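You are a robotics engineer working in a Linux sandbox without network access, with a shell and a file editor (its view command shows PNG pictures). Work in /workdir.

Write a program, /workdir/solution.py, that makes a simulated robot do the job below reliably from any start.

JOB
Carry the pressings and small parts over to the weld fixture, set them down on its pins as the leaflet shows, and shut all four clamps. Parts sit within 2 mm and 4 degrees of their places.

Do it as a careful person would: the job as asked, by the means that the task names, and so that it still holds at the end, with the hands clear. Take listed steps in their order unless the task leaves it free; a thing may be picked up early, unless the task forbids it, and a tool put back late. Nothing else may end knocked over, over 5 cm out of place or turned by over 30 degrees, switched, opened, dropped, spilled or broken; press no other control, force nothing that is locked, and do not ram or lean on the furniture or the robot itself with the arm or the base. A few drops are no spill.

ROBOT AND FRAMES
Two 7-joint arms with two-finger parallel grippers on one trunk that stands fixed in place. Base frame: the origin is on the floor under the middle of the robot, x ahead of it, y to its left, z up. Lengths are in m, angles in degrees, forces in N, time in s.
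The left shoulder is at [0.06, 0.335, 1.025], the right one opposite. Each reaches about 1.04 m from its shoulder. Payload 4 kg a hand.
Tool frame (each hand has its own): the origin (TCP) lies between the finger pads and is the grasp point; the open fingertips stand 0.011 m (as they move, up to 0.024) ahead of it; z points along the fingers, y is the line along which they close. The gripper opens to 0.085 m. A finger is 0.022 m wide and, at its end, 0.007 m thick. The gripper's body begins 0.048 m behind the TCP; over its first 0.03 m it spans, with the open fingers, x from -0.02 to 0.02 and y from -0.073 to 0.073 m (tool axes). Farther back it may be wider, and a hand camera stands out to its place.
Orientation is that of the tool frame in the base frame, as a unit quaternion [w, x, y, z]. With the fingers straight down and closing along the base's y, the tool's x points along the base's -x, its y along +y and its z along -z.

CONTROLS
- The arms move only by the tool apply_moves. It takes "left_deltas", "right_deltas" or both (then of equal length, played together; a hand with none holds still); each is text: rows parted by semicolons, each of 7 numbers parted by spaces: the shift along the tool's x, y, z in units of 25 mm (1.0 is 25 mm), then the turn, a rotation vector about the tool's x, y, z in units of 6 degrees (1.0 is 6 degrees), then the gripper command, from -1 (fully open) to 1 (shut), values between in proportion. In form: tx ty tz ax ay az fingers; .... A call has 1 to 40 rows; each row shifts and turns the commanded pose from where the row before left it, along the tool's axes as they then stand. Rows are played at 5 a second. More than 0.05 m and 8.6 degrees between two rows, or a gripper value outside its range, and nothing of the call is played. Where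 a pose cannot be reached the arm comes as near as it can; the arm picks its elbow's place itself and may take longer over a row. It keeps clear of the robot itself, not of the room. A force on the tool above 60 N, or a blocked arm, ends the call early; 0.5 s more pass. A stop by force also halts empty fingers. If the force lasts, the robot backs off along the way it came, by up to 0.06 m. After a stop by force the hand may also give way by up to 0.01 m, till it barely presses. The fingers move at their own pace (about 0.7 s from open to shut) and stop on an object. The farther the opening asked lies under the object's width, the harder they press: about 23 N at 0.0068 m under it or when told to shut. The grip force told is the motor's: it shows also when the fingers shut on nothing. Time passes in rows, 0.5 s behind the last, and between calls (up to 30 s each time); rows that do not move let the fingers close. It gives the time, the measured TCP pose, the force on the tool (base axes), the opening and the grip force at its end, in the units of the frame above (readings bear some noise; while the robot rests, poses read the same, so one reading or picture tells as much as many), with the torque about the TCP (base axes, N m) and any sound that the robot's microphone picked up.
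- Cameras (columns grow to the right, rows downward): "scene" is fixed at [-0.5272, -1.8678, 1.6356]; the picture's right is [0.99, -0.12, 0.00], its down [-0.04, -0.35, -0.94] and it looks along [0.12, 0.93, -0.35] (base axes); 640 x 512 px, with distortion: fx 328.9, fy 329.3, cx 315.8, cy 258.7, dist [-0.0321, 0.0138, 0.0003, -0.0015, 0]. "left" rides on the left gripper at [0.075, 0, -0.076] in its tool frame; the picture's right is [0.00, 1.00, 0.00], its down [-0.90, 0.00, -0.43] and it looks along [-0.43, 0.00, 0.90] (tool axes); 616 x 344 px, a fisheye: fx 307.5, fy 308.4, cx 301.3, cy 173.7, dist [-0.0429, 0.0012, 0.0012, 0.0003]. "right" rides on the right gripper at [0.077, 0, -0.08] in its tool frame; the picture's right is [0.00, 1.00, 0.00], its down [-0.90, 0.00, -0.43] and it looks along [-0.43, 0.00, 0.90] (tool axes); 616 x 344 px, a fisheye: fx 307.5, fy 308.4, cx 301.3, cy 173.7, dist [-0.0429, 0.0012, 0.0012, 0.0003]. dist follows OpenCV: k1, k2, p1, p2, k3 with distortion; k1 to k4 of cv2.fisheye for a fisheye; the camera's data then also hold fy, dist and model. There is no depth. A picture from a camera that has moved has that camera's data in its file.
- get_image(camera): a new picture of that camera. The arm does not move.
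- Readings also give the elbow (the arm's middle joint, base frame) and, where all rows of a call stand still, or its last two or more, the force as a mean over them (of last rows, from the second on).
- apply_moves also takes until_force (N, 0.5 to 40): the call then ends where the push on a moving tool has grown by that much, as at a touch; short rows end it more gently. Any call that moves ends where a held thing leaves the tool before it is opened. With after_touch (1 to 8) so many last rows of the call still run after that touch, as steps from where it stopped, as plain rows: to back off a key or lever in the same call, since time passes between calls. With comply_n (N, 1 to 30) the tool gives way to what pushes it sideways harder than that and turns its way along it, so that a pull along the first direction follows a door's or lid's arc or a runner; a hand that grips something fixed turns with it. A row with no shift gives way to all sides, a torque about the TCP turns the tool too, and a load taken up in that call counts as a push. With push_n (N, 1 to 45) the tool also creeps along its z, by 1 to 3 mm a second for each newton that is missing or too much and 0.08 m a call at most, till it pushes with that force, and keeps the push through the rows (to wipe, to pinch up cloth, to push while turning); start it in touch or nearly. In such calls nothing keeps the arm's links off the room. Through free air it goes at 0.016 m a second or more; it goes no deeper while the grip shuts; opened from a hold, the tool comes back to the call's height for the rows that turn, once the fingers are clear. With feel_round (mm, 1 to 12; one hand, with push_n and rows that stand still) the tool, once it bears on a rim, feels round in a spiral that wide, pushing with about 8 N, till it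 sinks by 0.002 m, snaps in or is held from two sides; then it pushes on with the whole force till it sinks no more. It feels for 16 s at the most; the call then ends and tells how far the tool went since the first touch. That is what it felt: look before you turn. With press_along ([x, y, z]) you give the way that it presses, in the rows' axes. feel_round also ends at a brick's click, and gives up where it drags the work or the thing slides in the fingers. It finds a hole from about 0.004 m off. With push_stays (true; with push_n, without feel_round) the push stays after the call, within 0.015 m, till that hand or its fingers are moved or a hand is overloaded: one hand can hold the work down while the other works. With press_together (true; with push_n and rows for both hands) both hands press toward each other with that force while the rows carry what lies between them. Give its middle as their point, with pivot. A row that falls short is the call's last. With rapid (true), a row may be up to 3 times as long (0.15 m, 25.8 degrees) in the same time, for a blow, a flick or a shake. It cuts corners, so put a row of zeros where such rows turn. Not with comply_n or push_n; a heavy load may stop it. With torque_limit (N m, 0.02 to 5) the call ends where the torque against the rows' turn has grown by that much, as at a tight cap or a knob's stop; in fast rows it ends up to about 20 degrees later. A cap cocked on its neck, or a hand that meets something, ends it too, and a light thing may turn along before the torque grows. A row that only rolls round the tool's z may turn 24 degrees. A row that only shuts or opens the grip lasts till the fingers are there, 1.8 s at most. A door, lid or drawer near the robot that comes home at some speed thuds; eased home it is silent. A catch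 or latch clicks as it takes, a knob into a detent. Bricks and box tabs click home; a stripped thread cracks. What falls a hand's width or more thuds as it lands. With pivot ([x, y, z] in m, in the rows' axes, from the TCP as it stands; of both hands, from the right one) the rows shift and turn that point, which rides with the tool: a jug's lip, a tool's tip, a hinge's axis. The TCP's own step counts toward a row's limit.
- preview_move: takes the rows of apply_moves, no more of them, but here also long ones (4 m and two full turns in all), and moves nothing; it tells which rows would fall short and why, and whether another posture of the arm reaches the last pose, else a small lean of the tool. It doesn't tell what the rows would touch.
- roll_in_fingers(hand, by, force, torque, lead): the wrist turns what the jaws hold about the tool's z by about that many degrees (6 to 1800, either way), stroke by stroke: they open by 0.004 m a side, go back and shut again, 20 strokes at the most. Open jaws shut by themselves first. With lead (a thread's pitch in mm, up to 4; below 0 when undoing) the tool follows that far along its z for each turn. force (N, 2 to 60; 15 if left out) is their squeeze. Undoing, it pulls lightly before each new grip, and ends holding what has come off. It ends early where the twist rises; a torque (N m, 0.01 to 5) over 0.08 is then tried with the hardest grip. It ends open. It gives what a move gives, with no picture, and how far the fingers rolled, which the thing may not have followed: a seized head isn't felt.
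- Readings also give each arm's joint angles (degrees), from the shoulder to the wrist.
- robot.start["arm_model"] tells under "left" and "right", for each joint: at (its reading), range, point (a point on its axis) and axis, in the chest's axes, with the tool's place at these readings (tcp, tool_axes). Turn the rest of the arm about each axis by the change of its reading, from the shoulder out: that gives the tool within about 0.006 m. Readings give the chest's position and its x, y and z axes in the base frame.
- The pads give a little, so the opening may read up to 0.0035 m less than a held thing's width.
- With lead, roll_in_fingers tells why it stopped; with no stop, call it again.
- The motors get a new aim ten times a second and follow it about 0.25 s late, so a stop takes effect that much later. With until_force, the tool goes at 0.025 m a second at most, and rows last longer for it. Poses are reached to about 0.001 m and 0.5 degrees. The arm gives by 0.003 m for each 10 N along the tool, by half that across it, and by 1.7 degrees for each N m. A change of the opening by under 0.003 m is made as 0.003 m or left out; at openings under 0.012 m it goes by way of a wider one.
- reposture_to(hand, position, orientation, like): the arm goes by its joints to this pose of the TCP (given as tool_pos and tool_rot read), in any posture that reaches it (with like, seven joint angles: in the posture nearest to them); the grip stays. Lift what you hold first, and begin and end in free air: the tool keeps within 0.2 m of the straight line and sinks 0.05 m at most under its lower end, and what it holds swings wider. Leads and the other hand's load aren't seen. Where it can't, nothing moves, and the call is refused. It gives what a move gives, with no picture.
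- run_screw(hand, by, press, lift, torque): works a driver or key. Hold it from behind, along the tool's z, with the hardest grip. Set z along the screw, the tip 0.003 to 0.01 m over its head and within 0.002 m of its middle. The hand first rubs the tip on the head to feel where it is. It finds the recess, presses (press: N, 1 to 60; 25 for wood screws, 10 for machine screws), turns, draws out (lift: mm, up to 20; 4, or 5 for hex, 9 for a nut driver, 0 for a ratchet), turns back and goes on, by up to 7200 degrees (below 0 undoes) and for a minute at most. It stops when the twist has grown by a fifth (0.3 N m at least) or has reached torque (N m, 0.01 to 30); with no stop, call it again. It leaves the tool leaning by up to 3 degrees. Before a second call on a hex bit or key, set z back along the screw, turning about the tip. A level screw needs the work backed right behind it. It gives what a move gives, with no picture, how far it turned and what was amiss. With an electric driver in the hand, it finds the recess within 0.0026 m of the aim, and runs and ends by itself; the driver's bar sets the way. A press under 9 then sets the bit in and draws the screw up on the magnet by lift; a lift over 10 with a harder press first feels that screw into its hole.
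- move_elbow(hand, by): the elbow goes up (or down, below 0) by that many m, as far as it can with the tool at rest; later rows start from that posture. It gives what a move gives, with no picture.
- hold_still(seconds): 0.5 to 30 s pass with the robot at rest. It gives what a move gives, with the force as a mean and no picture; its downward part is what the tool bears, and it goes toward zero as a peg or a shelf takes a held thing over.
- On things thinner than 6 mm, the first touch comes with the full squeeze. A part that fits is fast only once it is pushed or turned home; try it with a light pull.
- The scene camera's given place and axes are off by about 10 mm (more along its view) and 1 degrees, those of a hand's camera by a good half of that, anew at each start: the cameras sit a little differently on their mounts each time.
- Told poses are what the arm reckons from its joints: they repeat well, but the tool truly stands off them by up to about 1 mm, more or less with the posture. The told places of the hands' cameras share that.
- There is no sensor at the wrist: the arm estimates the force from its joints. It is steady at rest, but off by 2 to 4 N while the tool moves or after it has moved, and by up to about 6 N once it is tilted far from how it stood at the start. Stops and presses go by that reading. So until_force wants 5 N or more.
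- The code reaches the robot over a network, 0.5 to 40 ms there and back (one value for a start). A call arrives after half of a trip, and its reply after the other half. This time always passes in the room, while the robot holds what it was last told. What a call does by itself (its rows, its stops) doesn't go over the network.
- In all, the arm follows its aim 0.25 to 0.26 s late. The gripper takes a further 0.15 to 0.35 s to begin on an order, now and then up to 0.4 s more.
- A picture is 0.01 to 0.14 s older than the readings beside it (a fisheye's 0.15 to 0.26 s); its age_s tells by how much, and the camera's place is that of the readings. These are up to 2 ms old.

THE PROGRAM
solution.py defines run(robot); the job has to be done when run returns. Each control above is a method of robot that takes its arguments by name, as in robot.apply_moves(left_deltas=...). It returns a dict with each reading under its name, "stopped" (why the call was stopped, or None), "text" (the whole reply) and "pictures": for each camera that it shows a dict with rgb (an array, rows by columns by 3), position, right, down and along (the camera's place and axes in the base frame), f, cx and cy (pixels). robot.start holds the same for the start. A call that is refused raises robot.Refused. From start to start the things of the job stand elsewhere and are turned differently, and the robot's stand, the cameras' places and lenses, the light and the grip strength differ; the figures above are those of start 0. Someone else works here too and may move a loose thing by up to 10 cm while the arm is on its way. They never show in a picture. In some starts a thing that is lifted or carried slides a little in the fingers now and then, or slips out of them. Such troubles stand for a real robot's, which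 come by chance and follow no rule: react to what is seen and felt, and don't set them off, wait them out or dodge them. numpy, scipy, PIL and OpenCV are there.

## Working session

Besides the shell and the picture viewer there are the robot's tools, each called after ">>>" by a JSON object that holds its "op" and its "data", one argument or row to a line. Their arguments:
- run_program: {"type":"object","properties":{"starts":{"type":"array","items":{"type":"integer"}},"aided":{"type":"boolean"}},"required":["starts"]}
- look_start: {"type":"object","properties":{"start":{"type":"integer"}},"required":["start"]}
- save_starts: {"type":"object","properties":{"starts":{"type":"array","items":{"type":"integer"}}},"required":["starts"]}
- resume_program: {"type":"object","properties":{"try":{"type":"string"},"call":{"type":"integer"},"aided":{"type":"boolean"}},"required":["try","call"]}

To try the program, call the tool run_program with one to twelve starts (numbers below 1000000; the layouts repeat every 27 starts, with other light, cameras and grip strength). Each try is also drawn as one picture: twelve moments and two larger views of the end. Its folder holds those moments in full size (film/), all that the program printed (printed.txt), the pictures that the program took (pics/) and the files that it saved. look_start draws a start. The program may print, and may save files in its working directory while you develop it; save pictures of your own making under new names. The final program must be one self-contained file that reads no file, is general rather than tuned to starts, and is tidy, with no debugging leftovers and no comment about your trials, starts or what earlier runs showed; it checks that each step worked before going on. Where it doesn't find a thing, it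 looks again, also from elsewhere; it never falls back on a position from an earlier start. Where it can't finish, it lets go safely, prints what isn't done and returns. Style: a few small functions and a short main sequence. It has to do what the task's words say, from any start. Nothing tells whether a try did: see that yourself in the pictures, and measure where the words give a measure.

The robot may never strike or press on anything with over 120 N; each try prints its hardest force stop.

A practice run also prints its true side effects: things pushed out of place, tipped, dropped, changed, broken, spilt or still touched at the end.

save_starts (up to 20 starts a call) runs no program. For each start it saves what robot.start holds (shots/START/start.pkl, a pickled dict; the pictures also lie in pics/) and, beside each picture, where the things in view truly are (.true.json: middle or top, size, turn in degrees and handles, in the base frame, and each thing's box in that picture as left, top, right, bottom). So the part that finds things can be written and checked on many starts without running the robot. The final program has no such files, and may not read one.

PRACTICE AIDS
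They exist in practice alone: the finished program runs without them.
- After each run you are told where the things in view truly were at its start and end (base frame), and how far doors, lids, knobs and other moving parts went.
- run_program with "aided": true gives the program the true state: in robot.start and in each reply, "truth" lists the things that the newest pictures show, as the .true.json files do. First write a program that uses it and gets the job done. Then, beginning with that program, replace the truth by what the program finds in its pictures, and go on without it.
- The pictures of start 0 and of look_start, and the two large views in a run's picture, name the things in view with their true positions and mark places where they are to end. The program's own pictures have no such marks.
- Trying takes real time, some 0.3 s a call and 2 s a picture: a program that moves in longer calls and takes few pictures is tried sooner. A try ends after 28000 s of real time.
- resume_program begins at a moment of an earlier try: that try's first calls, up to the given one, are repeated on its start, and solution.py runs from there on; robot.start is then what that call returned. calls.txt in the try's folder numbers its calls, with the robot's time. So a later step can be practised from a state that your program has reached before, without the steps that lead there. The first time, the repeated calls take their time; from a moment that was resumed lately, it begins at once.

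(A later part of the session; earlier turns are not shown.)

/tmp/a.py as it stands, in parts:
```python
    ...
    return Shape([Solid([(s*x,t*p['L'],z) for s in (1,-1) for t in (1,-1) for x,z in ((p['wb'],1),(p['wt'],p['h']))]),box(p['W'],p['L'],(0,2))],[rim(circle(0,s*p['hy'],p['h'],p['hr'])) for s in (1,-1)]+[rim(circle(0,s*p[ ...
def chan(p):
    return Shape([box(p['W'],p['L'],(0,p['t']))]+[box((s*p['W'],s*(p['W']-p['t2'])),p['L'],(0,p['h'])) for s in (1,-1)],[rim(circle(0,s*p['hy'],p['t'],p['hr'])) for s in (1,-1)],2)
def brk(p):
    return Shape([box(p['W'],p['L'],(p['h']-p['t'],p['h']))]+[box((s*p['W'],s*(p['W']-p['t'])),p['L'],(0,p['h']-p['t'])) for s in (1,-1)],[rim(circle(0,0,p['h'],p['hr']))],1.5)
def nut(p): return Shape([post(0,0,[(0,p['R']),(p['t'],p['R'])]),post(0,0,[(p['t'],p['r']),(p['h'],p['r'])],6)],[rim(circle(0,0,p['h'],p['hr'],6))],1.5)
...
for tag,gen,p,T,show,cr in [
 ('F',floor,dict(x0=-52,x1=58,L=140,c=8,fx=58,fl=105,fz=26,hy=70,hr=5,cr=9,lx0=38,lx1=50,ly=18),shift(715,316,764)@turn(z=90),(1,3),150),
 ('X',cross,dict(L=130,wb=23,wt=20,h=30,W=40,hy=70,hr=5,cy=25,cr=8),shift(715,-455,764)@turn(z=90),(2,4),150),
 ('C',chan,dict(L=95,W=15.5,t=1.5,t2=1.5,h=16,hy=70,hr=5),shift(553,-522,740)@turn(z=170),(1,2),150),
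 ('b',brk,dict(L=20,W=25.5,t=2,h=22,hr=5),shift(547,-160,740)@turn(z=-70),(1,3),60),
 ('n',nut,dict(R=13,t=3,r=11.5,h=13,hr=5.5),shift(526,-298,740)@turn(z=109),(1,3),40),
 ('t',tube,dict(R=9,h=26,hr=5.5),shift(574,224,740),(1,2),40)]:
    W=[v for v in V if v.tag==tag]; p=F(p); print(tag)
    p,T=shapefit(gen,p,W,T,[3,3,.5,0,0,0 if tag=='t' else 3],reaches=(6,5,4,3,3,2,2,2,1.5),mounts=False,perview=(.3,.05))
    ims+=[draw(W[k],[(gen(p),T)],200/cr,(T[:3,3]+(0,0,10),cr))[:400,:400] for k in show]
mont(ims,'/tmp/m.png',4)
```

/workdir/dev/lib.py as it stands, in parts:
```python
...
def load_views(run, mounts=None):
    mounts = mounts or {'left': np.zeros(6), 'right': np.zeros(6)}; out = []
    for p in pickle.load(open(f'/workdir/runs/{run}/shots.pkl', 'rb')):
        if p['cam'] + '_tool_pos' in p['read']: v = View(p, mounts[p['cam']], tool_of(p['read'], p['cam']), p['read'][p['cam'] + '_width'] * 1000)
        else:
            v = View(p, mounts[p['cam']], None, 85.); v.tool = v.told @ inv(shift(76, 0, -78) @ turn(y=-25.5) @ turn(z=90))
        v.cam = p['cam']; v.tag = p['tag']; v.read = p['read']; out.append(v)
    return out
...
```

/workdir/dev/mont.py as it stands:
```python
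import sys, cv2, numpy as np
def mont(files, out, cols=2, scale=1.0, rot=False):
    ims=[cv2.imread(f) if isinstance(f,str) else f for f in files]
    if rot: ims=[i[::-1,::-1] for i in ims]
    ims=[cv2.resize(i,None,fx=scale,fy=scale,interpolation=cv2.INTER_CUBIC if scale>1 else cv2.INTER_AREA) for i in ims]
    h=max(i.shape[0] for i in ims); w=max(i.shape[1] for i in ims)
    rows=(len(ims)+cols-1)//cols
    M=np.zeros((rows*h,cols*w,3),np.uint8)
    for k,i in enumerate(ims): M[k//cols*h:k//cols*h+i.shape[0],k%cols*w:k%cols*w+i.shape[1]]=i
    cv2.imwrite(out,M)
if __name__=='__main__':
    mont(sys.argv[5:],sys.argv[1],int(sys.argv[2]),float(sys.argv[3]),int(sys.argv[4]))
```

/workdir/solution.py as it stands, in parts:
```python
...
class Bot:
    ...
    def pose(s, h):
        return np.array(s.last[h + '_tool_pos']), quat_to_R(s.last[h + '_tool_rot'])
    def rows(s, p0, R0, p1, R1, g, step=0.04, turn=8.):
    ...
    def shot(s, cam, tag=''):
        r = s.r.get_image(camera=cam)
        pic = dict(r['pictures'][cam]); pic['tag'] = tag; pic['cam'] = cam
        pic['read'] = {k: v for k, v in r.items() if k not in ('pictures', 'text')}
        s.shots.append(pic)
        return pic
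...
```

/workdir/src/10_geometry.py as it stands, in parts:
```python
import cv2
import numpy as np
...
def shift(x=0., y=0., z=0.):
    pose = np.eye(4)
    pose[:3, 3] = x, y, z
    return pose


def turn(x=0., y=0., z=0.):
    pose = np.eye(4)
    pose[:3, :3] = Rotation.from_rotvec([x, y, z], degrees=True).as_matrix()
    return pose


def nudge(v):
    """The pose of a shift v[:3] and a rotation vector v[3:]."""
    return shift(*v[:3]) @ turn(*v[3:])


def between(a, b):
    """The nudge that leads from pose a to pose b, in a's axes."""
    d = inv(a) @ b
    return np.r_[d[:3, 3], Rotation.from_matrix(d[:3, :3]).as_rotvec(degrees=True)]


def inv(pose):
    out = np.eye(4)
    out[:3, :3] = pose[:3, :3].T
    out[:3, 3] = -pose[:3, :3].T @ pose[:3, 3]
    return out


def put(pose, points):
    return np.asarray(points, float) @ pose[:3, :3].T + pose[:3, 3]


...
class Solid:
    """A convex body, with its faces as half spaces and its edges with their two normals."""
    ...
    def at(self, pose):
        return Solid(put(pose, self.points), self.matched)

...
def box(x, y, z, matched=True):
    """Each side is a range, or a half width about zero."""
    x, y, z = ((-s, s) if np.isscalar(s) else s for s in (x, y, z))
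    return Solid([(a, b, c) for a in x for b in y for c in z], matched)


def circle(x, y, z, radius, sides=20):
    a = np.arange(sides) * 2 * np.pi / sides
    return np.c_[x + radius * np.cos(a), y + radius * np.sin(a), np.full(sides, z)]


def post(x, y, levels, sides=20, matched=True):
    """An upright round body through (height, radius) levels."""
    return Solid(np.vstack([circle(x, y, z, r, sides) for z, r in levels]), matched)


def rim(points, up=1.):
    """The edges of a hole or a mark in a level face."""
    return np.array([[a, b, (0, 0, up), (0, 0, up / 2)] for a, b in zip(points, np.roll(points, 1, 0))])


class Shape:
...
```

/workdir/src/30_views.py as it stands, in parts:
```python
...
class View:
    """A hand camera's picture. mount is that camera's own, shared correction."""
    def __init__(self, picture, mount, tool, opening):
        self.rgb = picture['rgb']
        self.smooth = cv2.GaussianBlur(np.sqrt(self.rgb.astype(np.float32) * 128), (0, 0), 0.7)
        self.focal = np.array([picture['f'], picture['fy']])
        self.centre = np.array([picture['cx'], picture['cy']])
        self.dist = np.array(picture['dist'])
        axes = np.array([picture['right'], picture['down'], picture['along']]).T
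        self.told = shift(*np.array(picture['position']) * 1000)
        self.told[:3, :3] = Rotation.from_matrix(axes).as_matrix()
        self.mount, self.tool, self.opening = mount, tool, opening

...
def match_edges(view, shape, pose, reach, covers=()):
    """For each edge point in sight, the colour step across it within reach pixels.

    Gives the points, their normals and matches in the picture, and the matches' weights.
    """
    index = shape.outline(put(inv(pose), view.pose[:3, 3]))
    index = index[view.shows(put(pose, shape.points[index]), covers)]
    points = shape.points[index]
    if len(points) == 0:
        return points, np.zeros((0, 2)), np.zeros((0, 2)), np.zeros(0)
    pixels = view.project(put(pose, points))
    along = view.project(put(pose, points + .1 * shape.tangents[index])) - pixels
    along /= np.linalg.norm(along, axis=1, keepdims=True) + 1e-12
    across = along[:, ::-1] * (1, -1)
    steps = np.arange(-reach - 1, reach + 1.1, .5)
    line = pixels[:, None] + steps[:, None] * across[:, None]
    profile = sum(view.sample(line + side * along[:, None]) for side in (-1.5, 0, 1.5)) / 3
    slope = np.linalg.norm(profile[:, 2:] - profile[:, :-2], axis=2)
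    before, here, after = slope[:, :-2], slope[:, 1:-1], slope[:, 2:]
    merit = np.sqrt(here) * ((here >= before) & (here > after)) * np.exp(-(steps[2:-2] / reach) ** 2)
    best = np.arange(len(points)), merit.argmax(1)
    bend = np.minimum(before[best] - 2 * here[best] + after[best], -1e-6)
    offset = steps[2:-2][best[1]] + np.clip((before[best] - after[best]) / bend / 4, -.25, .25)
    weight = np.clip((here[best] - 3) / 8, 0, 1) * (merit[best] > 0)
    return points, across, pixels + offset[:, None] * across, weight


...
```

View /tmp/m.png

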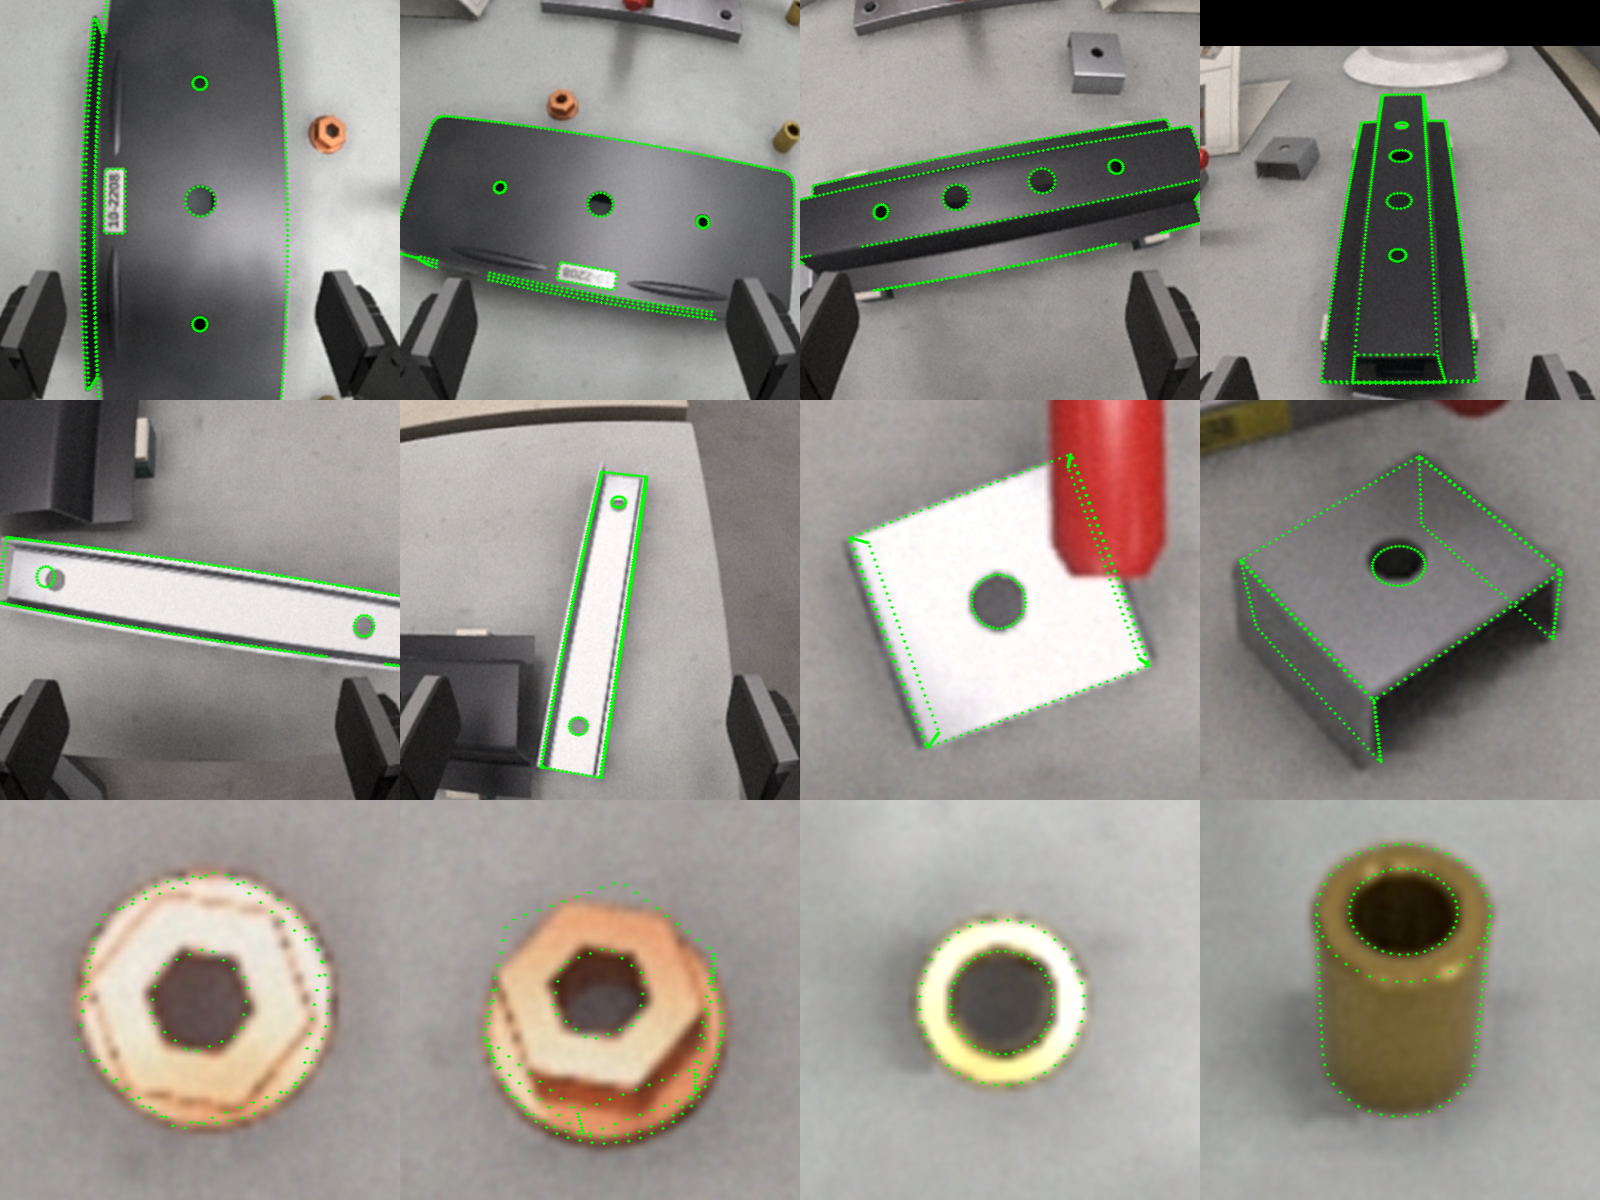

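```bash
cd /workdir; python3 - <<'E'
s=open('src/30_views.py').read()
s=s.replace("cv2.GaussianBlur(np.sqrt(self.rgb.astype(np.float32) * 128), (0, 0), 0.7)","cv2.GaussianBlur(self.rgb.astype(np.float32), (0, 0), 0.6)")
s=s.replace("""    slope = np.linalg.norm(profile[:, 2:] - profile[:, :-2], axis=2)
""","""    slope = np.linalg.norm(profile[:, 2:] - profile[:, :-2], axis=2)
    slope *= np.sqrt(40 / (profile.mean((1, 2))[:, None] + 10))
""")
open('src/30_views.py','w').write(s)
s=open('/tmp/a.py').read()
s=s.replace("""def chan(p):
    return Shape([box(p['W'],p['L'],(0,p['t']))]+[box((s*p['W'],s*(p['W']-p['t2'])),p['L'],(0,p['h'])) for s in (1,-1)]""","""def wall(x0,z0,x1,z1,t,L): return [Solid([(s*(x-d),y,z) for x,z in ((x0,z0),(x1,z1)) for d in (0,t) for y in (L,-L)]) for s in (1,-1)]
def chan(p):
    return Shape([box(p['W0']-p['t'],p['L'],(0,p['t']))]+wall(p['W0'],0,p['W'],p['h'],p['t'],p['L'])""")
s=s.replace("""[box(p['W'],p['L'],(p['h']-p['t'],p['h']))]+[box((s*p['W'],s*(p['W']-p['t'])),p['L'],(0,p['h']-p['t'])) for s in (1,-1)]""","""[box(p['W0'],p['L'],(p['h']-p['t'],p['h']))]+wall(p['W'],0,p['W0'],p['h']-p['t'],p['t'],p['L'])""")
s=s.replace("dict(L=95,W=15.5,t=1.5,t2=1.5,h=16","dict(L=95,W=15.5,W0=14,t=1.5,h=16").replace("dict(L=20,W=25.5,t=2","dict(L=20,W=25.5,W0=22,t=2").replace("turn(z=109)","turn(z=139)")
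s=s.replace("x0=-52,x1=58,L=140,c=8,fx=58","x0=-50,x1=60,L=140,c=8,fx=60").replace("shift(715,316,764)","shift(715,314,764)").replace("lx0=38,lx1=50","lx0=42,lx1=54").replace("shift(553,-522,740)","shift(553,-521.5,740)")
s=s.replace("reaches=(6,5,4,3,3,2,2,2,1.5),mounts=False","reaches=(4,3,3,2,2,2,1.5),fixed=('t','h','fz'),mounts=False")
s=s.replace("200/cr,(T[:3,3]+(0,0,10),cr))[:400,:400] for k in show]","200/cr,(T[:3,3]+(0,0,10),cr))[:400,:400] for k in show if tag in 'Cbn']")
s=s.replace("mont(ims,'/tmp/m.png',4)","mont(ims,'/tmp/m.png',3)")
open('/tmp/a.py','w').write(s)
E
time python3 /tmp/a.py | grep -v e-02 | cut -c1-200
```

```text
F
x0=-49.89(0.3), x1=60.12(0.3), L=139.48(0.2), c=7.98(1.2), fx=61.66(0.3), fl=105.95(0.8), hy=69.87(0.3), hr=4.56(0.2), cr=8.61(0.3), lx0=43.07(0.4), lx1=54.62(0.4), ly=18.23(0.4)
X
med 0.391 pose [-1.04  0.59 -0.16  0.    0.   -0.08] {'right': array([ 9.49,  0.34, -3.13,  0.09,  0.21,  1.06])} pv rms [0.16 0.1  0.06 0.01 0.02 0.  ]
L=129.99(0.3), wb=23.77(0.6), wt=18.42(0.2), W=39.90, hy=70.09(0.3), hr=4.75(0.2), cy=25.00(0.3), cr=7.79(0.2)
C
med 0.369 pose [-0.01  1.62 -0.53  0.   -0.    0.39] {'right': array([ 9.49,  0.34, -3.13,  0.09,  0.21,  1.06])} pv rms [0.04 0.31 0.04 0.03 0.   0.01]
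L=95.52(0.3), W=15.65, W0=14.26, hy=70.41(0.4), hr=4.90(0.3)
b
med 0.405 pose [ 1.1  -0.44 -0.16  0.   -0.   -0.52] {'right': array([ 9.49,  0.34, -3.13,  0.09,  0.21,  1.06])} pv rms [0.19 0.08 0.02 0.01 0.02 0.  ]
L=20.19, W=25.16(0.2), W0=21.51, hr=4.98(0.2)
n
med 0.253 pose [-0.75  1.01 -0.05 -0.   -0.    0.02] {'right': array([ 9.49,  0.34, -3.13,  0.09,  0.21,  1.06])} pv rms [0.06 0.04 0.01 0.   0.   0.  ]
R=12.38, r=10.29(0.2), hr=5.26(0.2)
t
R=8.63, hr=5.59(0.2)
real	0m2.411s
user	0m3.831s
sys	0m0.246s
```

View /tmp/m.png

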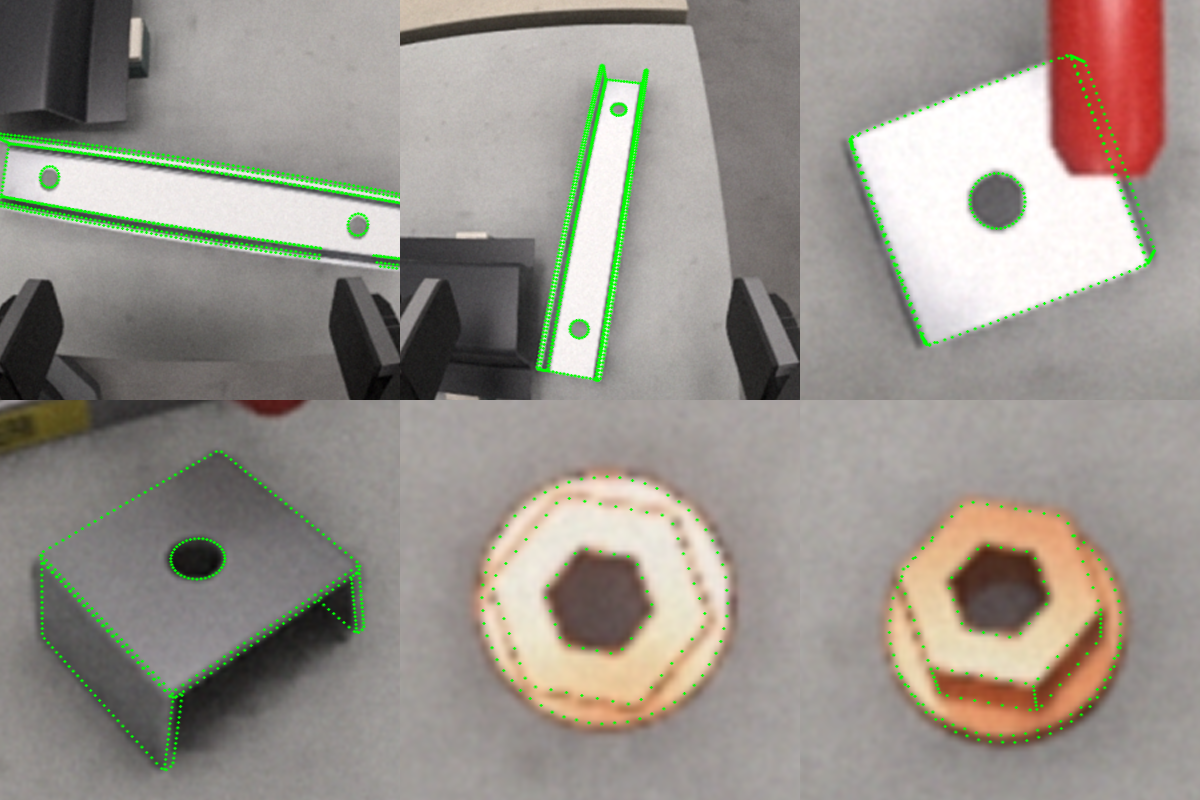

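```bash
cd /workdir; cat > src/20_models.py <<'E'


# ---------------------------------------------------------------- the gripper, the fixture and the parts

BENCH = 740.
PIN_Y, PIN_TIP = 70., 100.
SIDES = (1, -1)
LEVER_OPEN = 95.


def fingertip(opening):
    """How far the fingertips stand ahead of the TCP."""
    return np.sqrt(57 ** 2 - (opening / 2 - 5) ** 2) - 32.3


@lru_cache(None)
def fingers(opening):
    half, tip = opening / 2, fingertip(opening)
    pads = [box(12.5, (s * (half - 1), s * (half + 10)), (tip - 40, tip + 1.5)) for s in SIDES]
    links = [box(21, (s * (half - 8), s * (half + 34)), (-60, tip - 33)) for s in SIDES]
    return Shape(pads + links)


def hinge(x, y, z, facing):
    """A clamp's frame: its lever turns about y, and x points in over the work."""
    return shift(x, y, z) @ turn(z=facing)


CLAMPS = {'left front': hinge(-79, 108, 60, 0), 'right front': hinge(-79, -108, 60, 0),
          'left end': hinge(0, 168, 88, -90), 'right end': hinge(0, -168, 88, 90)}
HANDLE = Shape([post(0, 0, [(35, 6.5), (40, 8.5), (82, 8.5), (88, 5.5)])])
LEVER = HANDLE.solids + [box(6, 4, (0, 36), False), box((-6, 60), 5, 7, False), box((46, 62), 8, (-19, 16), False)]


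def lever_pose(clamp, angle):
    return CLAMPS[clamp] @ turn(y=-angle)


def fixture_solids():
    solids = [box((-101, 91), 189, (0, 16))]
    for s in SIDES:
        solids += [box(45.7, (s * 100, s * 124), (16, 32.5)), box(14.7, (s * 154, s * 182.5), (16, 66)),
                   box((-93, -65.5), (s * 93.3, s * 122.8), (16, 38)),
                   post(0, s * PIN_Y, [(16, 15.9), (22, 15.9)]), post(0, s * PIN_Y, [(22, 10.9), (40.5, 10.9)]),
                   post(0, s * PIN_Y, [(40.5, 4.5), (84, 4.5), (PIN_TIP, 1.3)])]
        solids += [box((t * 21, t * 45), (s * 101.2, s * 122.9), (32.5, 40.5)) for t in SIDES]
        solids += [post(x, s * 172, [(16, 5.3), (20, 5.3)], 12) for x in (-85, 75)]
        for x, y in ((-61.6, s * 35), (69.4, s * 122)):
            solids += [post(x, y, [(16, 10.8), (19, 10.8)]), post(x, y, [(19, 8.9), (74, 8.9), (88, 4.6)])]
    return solids + [box(13, 12, (-22, 9), False).at(pose) for pose in CLAMPS.values()]


def walls(foot, head, thickness, length):
    """A pair of sloping walls along y, each from an outer (x, z) at its foot to one at its head."""
    return [Solid([(s * (x - d), y, z) for x, z in (foot, head) for d in (0, thickness) for y in (length, -length)])
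            for s in SIDES]


def pin_holes(z, radius):
    return [rim(circle(0, s * PIN_Y, z, radius)) for s in SIDES]


FIXTURE = Shape(fixture_solids(), spacing=4)
FLOOR = Shape(
    [Solid([(5 + s * x, t * y, z) for x, y in ((55, 132), (52.7, 137.7), (47, 140))
            for s in SIDES for t in SIDES for z in (0, 2)]), box((60.3, 62.3), 106, (2, 26))],
    pin_holes(2, 4.7) + [rim(circle(0, 0, 2, 8.7)), rim(np.array([(43, 18, 2), (43, -18, 2), (54.6, -18, 2), (54.6, 18, 2)]))])
CHANNEL = Shape([box(12.8, 95, (0, 1.5))] + walls((14.3, 0), (15.6, 16), 1.5, 95), pin_holes(1.5, 4.9), 2.5)
TUBE = Shape([post(0, 0, [(0, 8.65), (26, 8.65)])], [rim(circle(0, 0, 26, 5.5))], 1.5)
CROSS = Shape(
    [Solid([(s * x, t * 130, z) for x, z in ((23.8, 2), (18.6, 30)) for s in SIDES for t in SIDES]), box(40, 130, (0, 2))],
    pin_holes(30, 4.8) + [rim(circle(0, s * 25, 30, 7.8)) for s in SIDES])
BRACKET = Shape([box(21.5, 20, (20, 22))] + walls((25.3, 0), (21.5, 20), 2, 20), [rim(circle(0, 0, 22, 5))], 1.5)
NUT = Shape([post(0, 0, [(0, 12.6), (3, 12.6)]), post(0, 0, [(3, 10.7), (13, 10.7)], 6)], [rim(circle(0, 0, 13, 5.4, 6))], 1.5)
E
sed -i 's/^import cv2$/from functools import lru_cache\n\nimport cv2/' src/10_geometry.py
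cat > src/40_arms.py <<'E'


# ---------------------------------------------------------------- the arms

WRIST, FOLDED, STRETCHED = 309.5, 275., 726.


def lean(bearing, tilt):
    """A tool's turn: the fingers tilt out from the vertical toward a bearing, the camera on their outer side."""
    return turn(z=bearing) @ turn(y=-tilt) @ turn(x=180)


def glide(a, b, step, swing=8.):
    """The poses on the straight way from a to b, without a."""
    d = between(a, b)
    count = int(max(1, np.ceil(np.linalg.norm(d[:3]) / step), np.ceil(np.linalg.norm(d[3:]) / swing)))
    return [a @ nudge(d * (k + 1) / count) for k in range(count)]


class Arm:
    def __init__(self, robot, name, readings):
        self.robot, self.name, self.readings = robot, name, readings
        self.side = 1 if name == 'left' else -1
        self.shoulder = np.array([60., 335. * self.side, 1025.])
        self.mount, self.asked = np.zeros(6), 85.

    def read(self, what):
        return np.array(self.readings[f'{self.name}_{what}'])

    @property
    def tool(self):
        pose = shift(*self.read('tool_pos') * 1000)
        pose[:3, :3] = Rotation.from_quat(np.roll(self.read('tool_rot'), -1)).as_matrix()
        return pose

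    @property
    def opening(self):
        return float(self.read('width')) * 1000

    def stretch(self, pose):
        return np.linalg.norm(put(pose, (0, 0, -WRIST)) - self.shoulder)

    def reaches(self, pose):
        return FOLDED < self.stretch(pose) < STRETCHED

    def rows(self, poses, start):
        steps = [between(a, b) / (25, 25, 25, 6, 6, 6) for a, b in zip([start] + poses, poses)]
        text = '; '.join(' '.join(f'{v:.5f}' for v in (*s, 1 - self.asked / 42.5)) for s in steps)
        return {f'{self.name}_deltas': text}

    def go(self, *goals, step=40., swing=8., **options):
        """Moves through the goals on straight lines. Gives why it stopped early, or None."""
        poses = [self.tool]
        for goal in goals:
            poses += glide(poses[-1], goal, step, swing)
        for k in range(1, len(poses), 40):
            self.readings.update(self.robot.apply_moves(**self.rows(poses[k:k + 40], poses[k - 1]), **options))
            if self.readings['stopped']:
                return self.readings['stopped']
        return None

    def grip(self, opening):
        self.asked = opening
        self.go(self.tool)

    def look(self):
        picture = self.robot.get_image(camera=self.name)['pictures'][self.name]
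        return View(picture, self.mount, self.tool, self.opening)
E
cat > dev/dbg.py <<'E'

import pickle as _pickle
_SHOTS = []
_look = Arm.look
def _dbg_look(self, tag=''):
    got = self.robot.get_image(camera=self.name)
    pic = dict(got['pictures'][self.name]); pic['cam'] = self.name; pic['tag'] = tag
    pic['read'] = {k: v for k, v in self.readings.items() if k not in ('pictures', 'text')}; pic['truth'] = got.get('truth'); pic['mount'] = self.mount.copy()
    v = View(pic, self.mount, self.tool, self.opening); v.number = len(_SHOTS)
    _SHOTS.append(pic); _pickle.dump(_SHOTS, open('shots.pkl', 'wb'))
    return v
Arm.look = _dbg_look
np.set_printoptions(precision=2, suppress=True, linewidth=200)
E
cat > dev/e4.py <<'E'
def st(a, tag, goal=None):
    print(f"{tag:10s} t={a.readings['clock']}", 'err', None if goal is None else between(goal, a.tool), 'F', a.read('contact_force'), a.read('moment'), 'w', a.opening, a.read('finger_force'), 'q', a.read('joint angles').round(), round(a.stretch(a.tool)), a.readings['stopped'])
def run(robot):
    rd = dict(robot.start); L, R = Arm(robot, 'left', rd), Arm(robot, 'right', rd)
    L.mount[:] = [-2.56, -1.08, -17.9, -.05, .05, 0]; R.mount[:] = [9.49, .34, -3.13, .09, .21, 1.06]
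    for a in (R, L):
        P = shift(450, 350 * a.side, 1050) @ lean(0, 20); q = Rotation.from_matrix(P[:3, :3]).as_quat()
        r = robot.reposture_to(hand=a.name, position=list(P[:3, 3] / 1000), orientation=[q[3], *q[:3]], like=[0, 10, 0, 110, 0, 40, 0]); rd.update(r); st(a, 'home', P)
    a = L; FX = shift(715, -70, 740)
    part = shift(715, 314, 764) @ turn(z=90)
    G = shift(61.3, 0, 18.5) @ lean(-90, 45) @ shift(z=-15.5)
    a.go(shift(z=100) @ part @ G); st(a, 'hover', shift(z=100) @ part @ G)
    a.go(a.tool); st(a, 'still', shift(z=100) @ part @ G)
    a.go(shift(z=100) @ part @ G); st(a, 'again', shift(z=100) @ part @ G)
    a.grip(25); st(a, 'pre')
    v = a.look('F'); part, q = fit(FLOOR, part, [v], [3, 3, 1, .3, .3, 2]); print(part[:3, 3], q)
    seat = FX @ shift(z=40.5)
    def over(z, roll): return seat @ shift(z=z) @ turn(y=-roll)
    path = [part @ G, shift(z=140) @ part @ G, shift(680, 150, 915) @ turn(z=45) @ G, over(125, 12) @ shift(x=-40) @ G, over(95, 12) @ G, over(70, 10) @ G, over(7, 8) @ G]
    print([round(a.stretch(p)) for p in path])
    pv = robot.preview_move(**a.rows(path, a.tool)); print({k: v for k, v in pv.items()})
    bad = robot.preview_move(**a.rows(path[:4] + [over(95, 0) @ G, over(195, 0) @ G], a.tool)); print(bad)
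    a.go(shift(z=25) @ part @ G); a.go(part @ G, step=5, until_force=8); st(a, 'down', part @ G)
    a.grip(0); st(a, 'grip', part @ G); print(a.readings['text'][-400:])
    a.look('F')
    a.go(shift(z=30) @ part @ G, step=10); st(a, 'lift', shift(z=30) @ part @ G)
    for k in range(2): a.go(a.tool); st(a, 'still', shift(z=30) @ part @ G)
    v = a.look('F'); T, q = fit(FLOOR, a.tool @ inv(G), [v], [2, 4, 4, 4, 4, 1]); print('inhand', between(a.tool @ inv(G), T), q)
    a.go(*path[1:6], step=25, swing=5); st(a, 'over', path[5])
    held = inv(G)
    for z, roll in ((68, 10), (63, 9)):
        v = a.look('F'); T, q = fit(FLOOR, a.tool @ held, [v], [2, 4, 4, 4, 4, 1]); print('inhand', between(a.tool @ inv(G), T), q); held = inv(a.tool) @ T
        F2, q = fit(FIXTURE, FX, [v], [1, 1, .5, .1, .1, .1], [(FLOOR, T)], (3, 2, 2)); print('fix', between(FX, F2), q)
        seat = F2 @ shift(z=40.5); goal = over(z, roll) @ inv(held); a.go(goal, step=5); st(a, 'align', goal)
    for z in (55, 47, 40, 30, 20, 12, 7, 4):
        goal = over(z, 8 if z > 7 else 7) @ inv(held); s = a.go(goal, step=4, until_force=10); st(a, f'z{z}', goal)
        if s: break
    a.look('F')
    a.grip(20); st(a, 'open'); print(a.readings['text'][-300:])
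    a.go(a.tool @ shift(z=-80), step=10); st(a, 'away')
    v = a.look('F'); T, q = fit(FLOOR, seat, [v], [2, 2, 4, 4, 4, 1]); print('seat', between(seat, T), q)
E
cat > dev/mk.sh <<'E'
#!/bin/bash
# mk.sh piece... : builds solution.py from src and the given dev pieces
cd /workdir; cat src/*.py "$@" > solution.py; python3 -m py_compile solution.py; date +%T
E
chmod +x dev/mk.sh; dev/mk.sh dev/dbg.py dev/e4.py
```

```text
02:53:25
```

>>> {"op": "run_program", "data": {
  "starts": [0]
}}

```text
start 0: the program ran to its end; ended at 48 s after 34 calls; force stops 0; side effects: none; picture: runs/007_start0/film.png
truly, at the start (base frame, m): black floor pressing middle [0.715, 0.32, 0.777], turned 0.0 degrees; silver reinforcement channel middle [0.553, -0.522, 0.748], turned 80.0 degrees; black cross member middle [0.715, -0.455, 0.779], turned 0.0 degrees; gold crush tube middle [0.547, 0.059, 0.753], turned -42.0 degrees; silver seat bracket middle [0.547, -0.16, 0.751], turned -160.0 degrees; coppered weld nut middle [0.761, 0.228, 0.747], turned -34.0 degrees; gold crush tube middle [0.574, 0.224, 0.753], turned -117.0 degrees; silver seat bracket middle [0.812, -0.346, 0.751], turned -11.0 degrees; coppered weld nut middle [0.526, -0.298, 0.747], turned 109.0 degrees; left front clamp lever middle [0.6, 0.038, 0.805], turned to 95.0 degrees (shut 0.0, open 95.0); left end clamp lever middle [0.715, 0.133, 0.835], turned to 95.0 degrees (shut 0.0, open 95.0); right front clamp lever middle [0.6, -0.178, 0.805], turned to 95.0 degrees (shut 0.0, open 95.0); right end clamp lever middle [0.715, -0.273, 0.835], turned to 95.0 degrees (shut 0.0, open 95.0)
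truly, at the end (base frame, m): black floor pressing middle [0.721, -0.07, 0.795], turned -90.0 degrees; silver reinforcement channel middle [0.553, -0.522, 0.748], turned 80.0 degrees; black cross member middle [0.715, -0.455, 0.779], turned 0.0 degrees; gold crush tube middle [0.547, 0.059, 0.753], turned -42.0 degrees; silver seat bracket middle [0.547, -0.16, 0.751], turned -160.0 degrees; coppered weld nut middle [0.761, 0.228, 0.747], turned -34.0 degrees; gold crush tube middle [0.574, 0.224, 0.753], turned -117.0 degrees; silver seat bracket middle [0.812, -0.346, 0.751], turned -11.0 degrees; coppered weld nut middle [0.526, -0.298, 0.747], turned 109.0 degrees; left end clamp lever middle [0.715, 0.133, 0.835], turned to 95.0 degrees (shut 0.0, open 95.0); left front clamp lever middle [0.6, 0.038, 0.805], turned to 95.0 degrees (shut 0.0, open 95.0); leaflet middle [0.951, -0.079, 0.873], turned -93.0 degrees; right front clamp lever middle [0.6, -0.178, 0.805], turned to 95.0 degrees (shut 0.0, open 95.0); right end clamp lever middle [0.715, -0.273, 0.835], turned to 95.0 degrees (shut 0.0, open 95.0)
truly, parts that move: left front clamp lever turns from 0 (shut) to 95 (open) degrees: 95 at the start, 95 to 95 on the way, 95 at the end; left end clamp lever turns from 0 (shut) to 95 (open) degrees: 95 at the start, 95 to 95 on the way, 95 at the end; right front clamp lever turns from 0 (shut) to 95 (open) degrees: 95 at the start, 95 to 95 on the way, 95 at the end; right end clamp lever turns from 0 (shut) to 95 (open) degrees: 95 at the start, 95 to 95 on the way, 95 at the end
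7. -65.  36.  24.  57.  74.] 698 None
inhand [ 0.05 -1.5  -6.16 -0.3  -0.78  0.49] 0.8229302763938904
fix [-0.25 -0.48  0.62 -0.05  0.03  0.03] 0.7402805685997009
align      t=34.7 err [ 0.49  1.22  0.85 -0.07  0.29  0.28] F [-1.6 -1.6 -2.7] [ 0.45 -0.31  0.22] w 2.0 17.6 q [  2.  78. -65.  34.  24.  60.  74.] 703 None
inhand [ 0.32 -1.52 -6.07 -0.17 -0.76  0.56] 0.8251698017120361
fix [ 0.21 -1.   -0.05  0.01  0.03  0.  ] 0.7618318200111389
align      t=35.8 err [ 0.35 -0.56  0.29 -0.07 -0.18  0.17] F [-2.1 -1.  -3.2] [ 0.07 -0.33  0.26] w 2.0 17.4 q [  3.  79. -65.  30.  24.  63.  75.] 709 None
z55        t=36.9 err [ 0.01 -0.32 -0.36 -0.31 -0.04 -0.23] F [-0.8 -1.1 -3.8] [ 0.3  -0.2   0.15] w 2.0 17.7 q [  4.  80. -65.  27.  23.  65.  75.] 714 None
z47        t=38.2 err [0.08 0.4  0.01 0.1  0.31 0.09] F [-2.4 -1.4 -4.4] [ 0.12 -0.41  0.32] w 2.0 17.1 q [  3.  80. -65.  30.  23.  62.  76.] 710 None
z40        t=39.1 err [-0.01  0.18  0.95 -0.03  0.28 -0.05] F [-3.2 -2.6 -4.6] [-0.05 -0.37  0.47] w 2.0 17.6 q [  3.  81. -65.  29.  23.  62.  76.] 710 None
z30        t=40.2 err [ 1.11 -0.03 -0.32 -0.09  0.14  0.11] F [-3.1 -3.  -3.2] [-0.06 -0.42  0.33] w 2.0 17.5 q [  3.  82. -65.  30.  23.  61.  76.] 710 None
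z20        t=41.4 err [ 1.81 -0.06 -1.03  0.01 -0.24 -0.17] F [-1.7 -4.9 -1.1] [ 0.15 -0.28  0.33] w 2.0 17.1 q [  3.  82. -64.  31.  23.  60.  76.] 709 None
z12        t=42.5 err [-1.11  0.6   1.21  0.22  0.02 -0.02] F [-2.7 -4.6 -3.1] [ 0.04 -0.46  0.29] w 2.0 17.2 q [  2.  83. -64.  31.  23.  59.  77.] 707 None
z7         t=43.4 err [ 1.37 -0.18 -1.29 -0.01  0.09 -0.23] F [-2.7 -5.2 -1.6] [ 0.08 -0.06  0.43] w 1.6 17.6 q [  4.  84. -64.  28.  23.  62.  77.] 713 None
z4         t=44.4 err [ 1.58 -0.25 -0.64 -0.31 -0.33 -0.15] F [-2.  -5.3 -0.2] [0.3  0.05 0.37] w 2.0 17.4 q [  4.  84. -64.  27.  23.  63.  77.] 715 None
open       t=46.0 err None F [-1.8 -1.5  1.7] [ 0.27 -0.16  0.29] w 19.900000000000002 0.0 q [  4.  84. -64.  27.  23.  62.  77.] 714 None
h: 0.085
right_finger_force: 0.1
right_joint angles: [-23.1, -1.0, -18.2, 110.3, -2.8, 51.0, 6.4]
right_elbow: [0.0489, -0.332, 1.445]
left joints allow a turn about the tool's z of: [100.0, -260.0]
chest position: [0.0001, 0.0, 1.0248]
chest axes: [[1.0, 0.0, 0.0], [0.0, 1.0, 0.0], [0.0, 0.0, 1.0]]
away       t=48.1 err None F [-1.  -1.8  1.7] [ 0.22 -0.16  0.09] w 19.900000000000002 0.2 q [ -4.  78. -64.  36.  22.  64.  77.] 699 None
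seat [-1.57 -2.27 -0.23 -0.17  0.42 -0.2 ] 0.8843374848365784
```

```bash
cd /workdir; head -c 3500 $(ls -d runs/* | tail -1)/printed.txt
```

```text
home       t=7.6 err [ 0.06  0.2   0.13  0.25 -0.19 -0.07] F [-2.2  1.7  1. ] [-0.47 -0.19 -0.21] w 85.0 0.1 q [-23.  -1. -18. 110.  -3.  51.   6.] 426 None
home       t=15.2 err [ 0.3   0.    0.64  0.02 -0.08 -0.11] F [-0.7  0.5  2.1] [-0.16 -0.14 -0.16] w 85.0 0.1 q [-11.  -1.  -6. 111.  -2.  51.   5.] 425 None
hover      t=17.4 err [ 0.71  1.1  -0.9  -0.11 -0.23 -0.04] F [-1.5 -1.8 -0.9] [ 0.07 -0.45  0.18] w 85.0 0.1 q [-13.  36. -10. 108.  -3.  -8.  10.] 437 None
still      t=18.1 err [ 0.49  1.   -1.12 -0.11 -0.08 -0.04] F [-1.5 -1.7 -1.2] [ 0.06 -0.41  0.15] w 85.0 0.1 q [-13.  36. -10. 108.  -3.  -9.  10.] 436 None
again      t=18.8 err [-0.07 -0.2  -0.13 -0.11 -0.08 -0.04] F [-1.5 -2.4 -0.8] [ 0.15 -0.41  0.37] w 85.0 0.1 q [-13.  36. -10. 108.  -3.  -9.  10.] 436 None
pre        t=20.3 err None F [-1.4 -2.4 -0.8] [ 0.16 -0.39  0.37] w 25.0 0.0 q [-13.  36. -10. 108.  -3.  -9.  10.] 436 None
[715.37 311.93 762.65] 0.5278757214546204
[428, 446, 520, 661, 694, 699, 704]
{'stopped': None, 'text': 'every row is in reach', 'every row is in reach': '', 'pictures': {}}
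{'stopped': None, 'text': 'left hand would fall short: row 5, 6 (row 5: joint 4 at its end (1 is at the shoulder); short by 0.004 m and 1.0 degrees; no clear posture reaches the last pose from here; it does with the tool turned by [0.0, -21.0, 21.0] degrees about the base axes)', 'left hand would fall short': 'row 5, 6 (row 5: joint 4 at its end (1 is at the shoulder); short by 0.004 m and 1.0 degrees; no clear posture reaches the last pose from here; it does with the tool turned by [0.0, -21.0, 21.0] degrees about the base axes)', 'pictures': {}}
down       t=23.1 err [ 0.07 -0.43  0.29 -0.08  0.18 -0.18] F [-0.5 -1.1 -2.2] [-0.12 -0.31  0.34] w 25.0 0.0 q [-13.  49. -10. 110.  -1. -24.  10.] 428 None
grip       t=24.4 err [-0.15 -0.53  0.37 -0.02  0.18 -0.03] F [-0.4 -0.9 -2. ] [-0.09 -0.36  0.39] w 1.6 17.4 q [-13.  49. -10. 110.  -1. -24.  11.] 428 None
-1.4, -1.7, 1.2]
right_mean force: [-1.49, -1.62, 1.15]
right_moment: [0.19, -0.17, 0.03]
right_width: 0.085
right_finger_force: 0.0
right_joint angles: [-23.1, -1.0, -18.2, 110.3, -2.8, 51.0, 6.4]
right_elbow: [0.0489, -0.332, 1.445]
left joints allow a turn about the tool's z of: [320.0, -320.0]
chest position: [0.0001, 0.0, 1.0248]
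chest axes: [[1.0, 0.0, 0.0], [0.0, 1.0, 0.0], [0.0, 0.0, 1.0]]
lift       t=25.8 err [-0.01 -0.33  0.37 -0.02 -0.33 -0.03] F [-0.7 -1.5 -6. ] [ 0.28 -0.26  0.11] w 2.0 17.8 q [-12.  45.  -9. 110.  -2. -19.  10.] 430 None
still      t=26.5 err [ 0.07 -0.23  0.44 -0.02 -0.29 -0.03] F [-0.8 -1.3 -6. ] [ 0.31 -0.29  0.1 ] w 2.0 17.9 q [-12.  45.  -9. 110.  -2. -19.  10.] 430 None
still      t=27.2 err [ 0.07 -0.23  0.44 -0.02 -0.29 -0.03] F [-0.9 -1.4 -6.2] [ 0.31 -0.32  0.1 ] w 2.0 17.9 q [-12.  45.  -9. 110.  -2. -19.  10.] 430 None
inhand [-0.94 -1.01 -0.64 -0.07 -0.34  0.45] 0.7779940366744995
over       t=33.7 err [ 0.37  0.05 -1.28  0.32 -0.2  -0.13] F [-1.  -1.4 -3.4] [ 0.22 -0.49  0.13] w 2.0 17.7 q [  1.  77. -65.  36.  24.  57.  74.] 698 None
inhand [ 0.05 -1.5  -6.16 -0.3  -0.78  0.49] 0.8229302763938904
fix [-0.25 -0.48  0.62 -0.05  0.03  0.03] 0.7402805685997009
align      t=34.7 err [ 0.49  1.22  0.85 -0.07  0.29  0.28] F [-1.6 -1.6 -2.7] [ 0.45 -0.31  0.22] w 2.0 17.6 q [  2.  78. -65.  34.  24.  60.  74.] 703 None
inhand [ 0.32 -1.52 -6.07 -0.17 -0.76  0.56] 0.8251698017120361
fix [ 0.21 -1.   -0.05  0.01  0.03  0.  ] 0.7618318200111389
align      t=35.8 err [ 0.35 -0.56  0
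```

```bash
cd /workdir; ls -l --time-style=full-iso runs/007_start0/pics/*left.png runs/007_start0/solution.py runs/007_start0/film.png| cut -c30-; python3 - <<'E'
import sys; sys.path.insert(0,'dev')
from lib import *
V=load_views('007_start0')
mont([V[k].rgb[...,::-1] for k in (1,3,5,6)],'/tmp/m.png',2,1.1)
E
```

```text
321 1970-01-01 00:00:00.000000000 +0000 runs/007_start0/film.png
290 1970-01-01 00:00:00.000000000 +0000 runs/007_start0/pics/000_left.png
817 1970-01-01 00:00:00.000000000 +0000 runs/007_start0/pics/010_left.png
081 1970-01-01 00:00:00.000000000 +0000 runs/007_start0/pics/016_left.png
532 1970-01-01 00:00:00.000000000 +0000 runs/007_start0/pics/021_left.png
139 1970-01-01 00:00:00.000000000 +0000 runs/007_start0/pics/024_left.png
804 1970-01-01 00:00:00.000000000 +0000 runs/007_start0/pics/026_left.png
034 1970-01-01 00:00:00.000000000 +0000 runs/007_start0/pics/038_left.png
189 1970-01-01 00:00:00.000000000 +0000 runs/007_start0/pics/041_left.png
302 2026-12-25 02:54:16.917120561 +0000 runs/007_start0/solution.py
```

View /tmp/m.png

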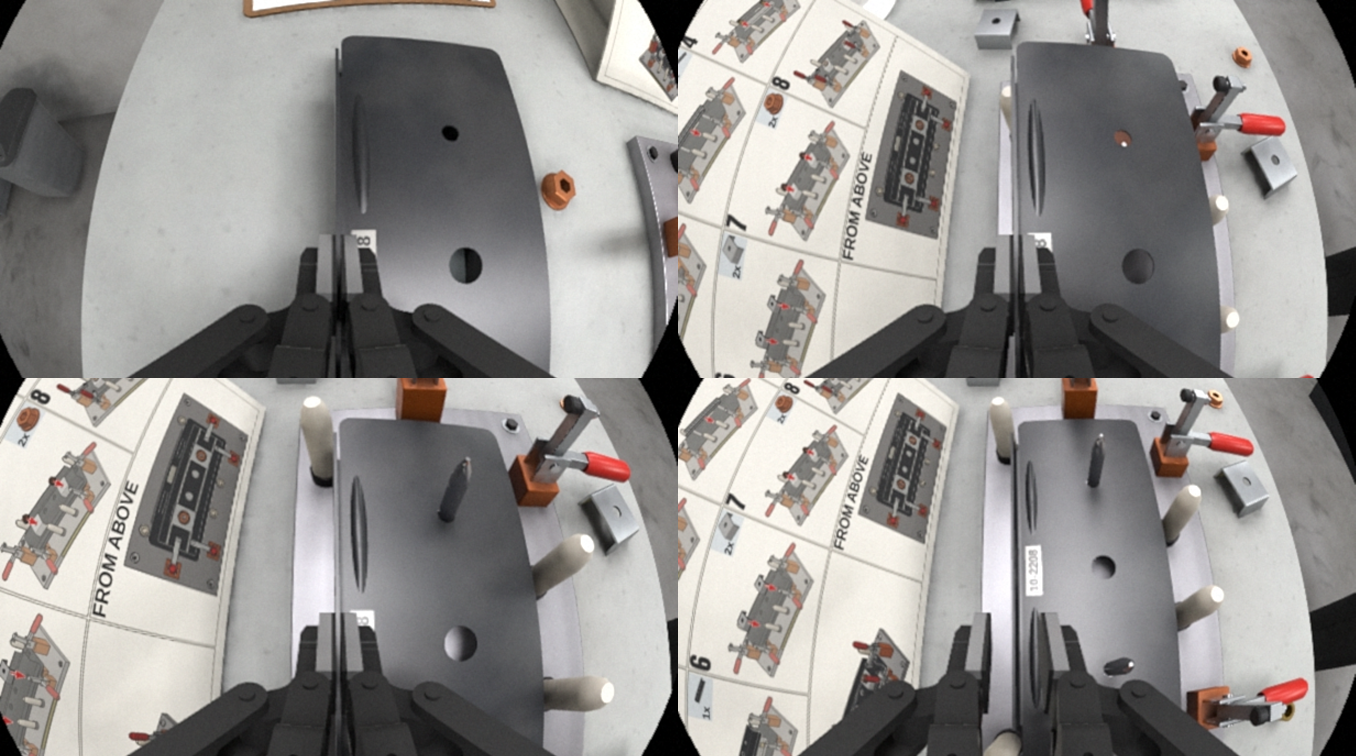

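```bash
cd /workdir; python3 - <<'E'
import sys; sys.path.insert(0,'dev')
from lib import *
mont([f'shots/{s}/pics/000_{h}.png' for s,h in ((3,'left'),(3,'right'),(7,'left'),(11,'left'),(16,'right'),(17,'right'),(18,'right'),(23,'left'),(21,'right'))],'/tmp/m.png',3,0.9,1)
E
```

```text
(no output)
```

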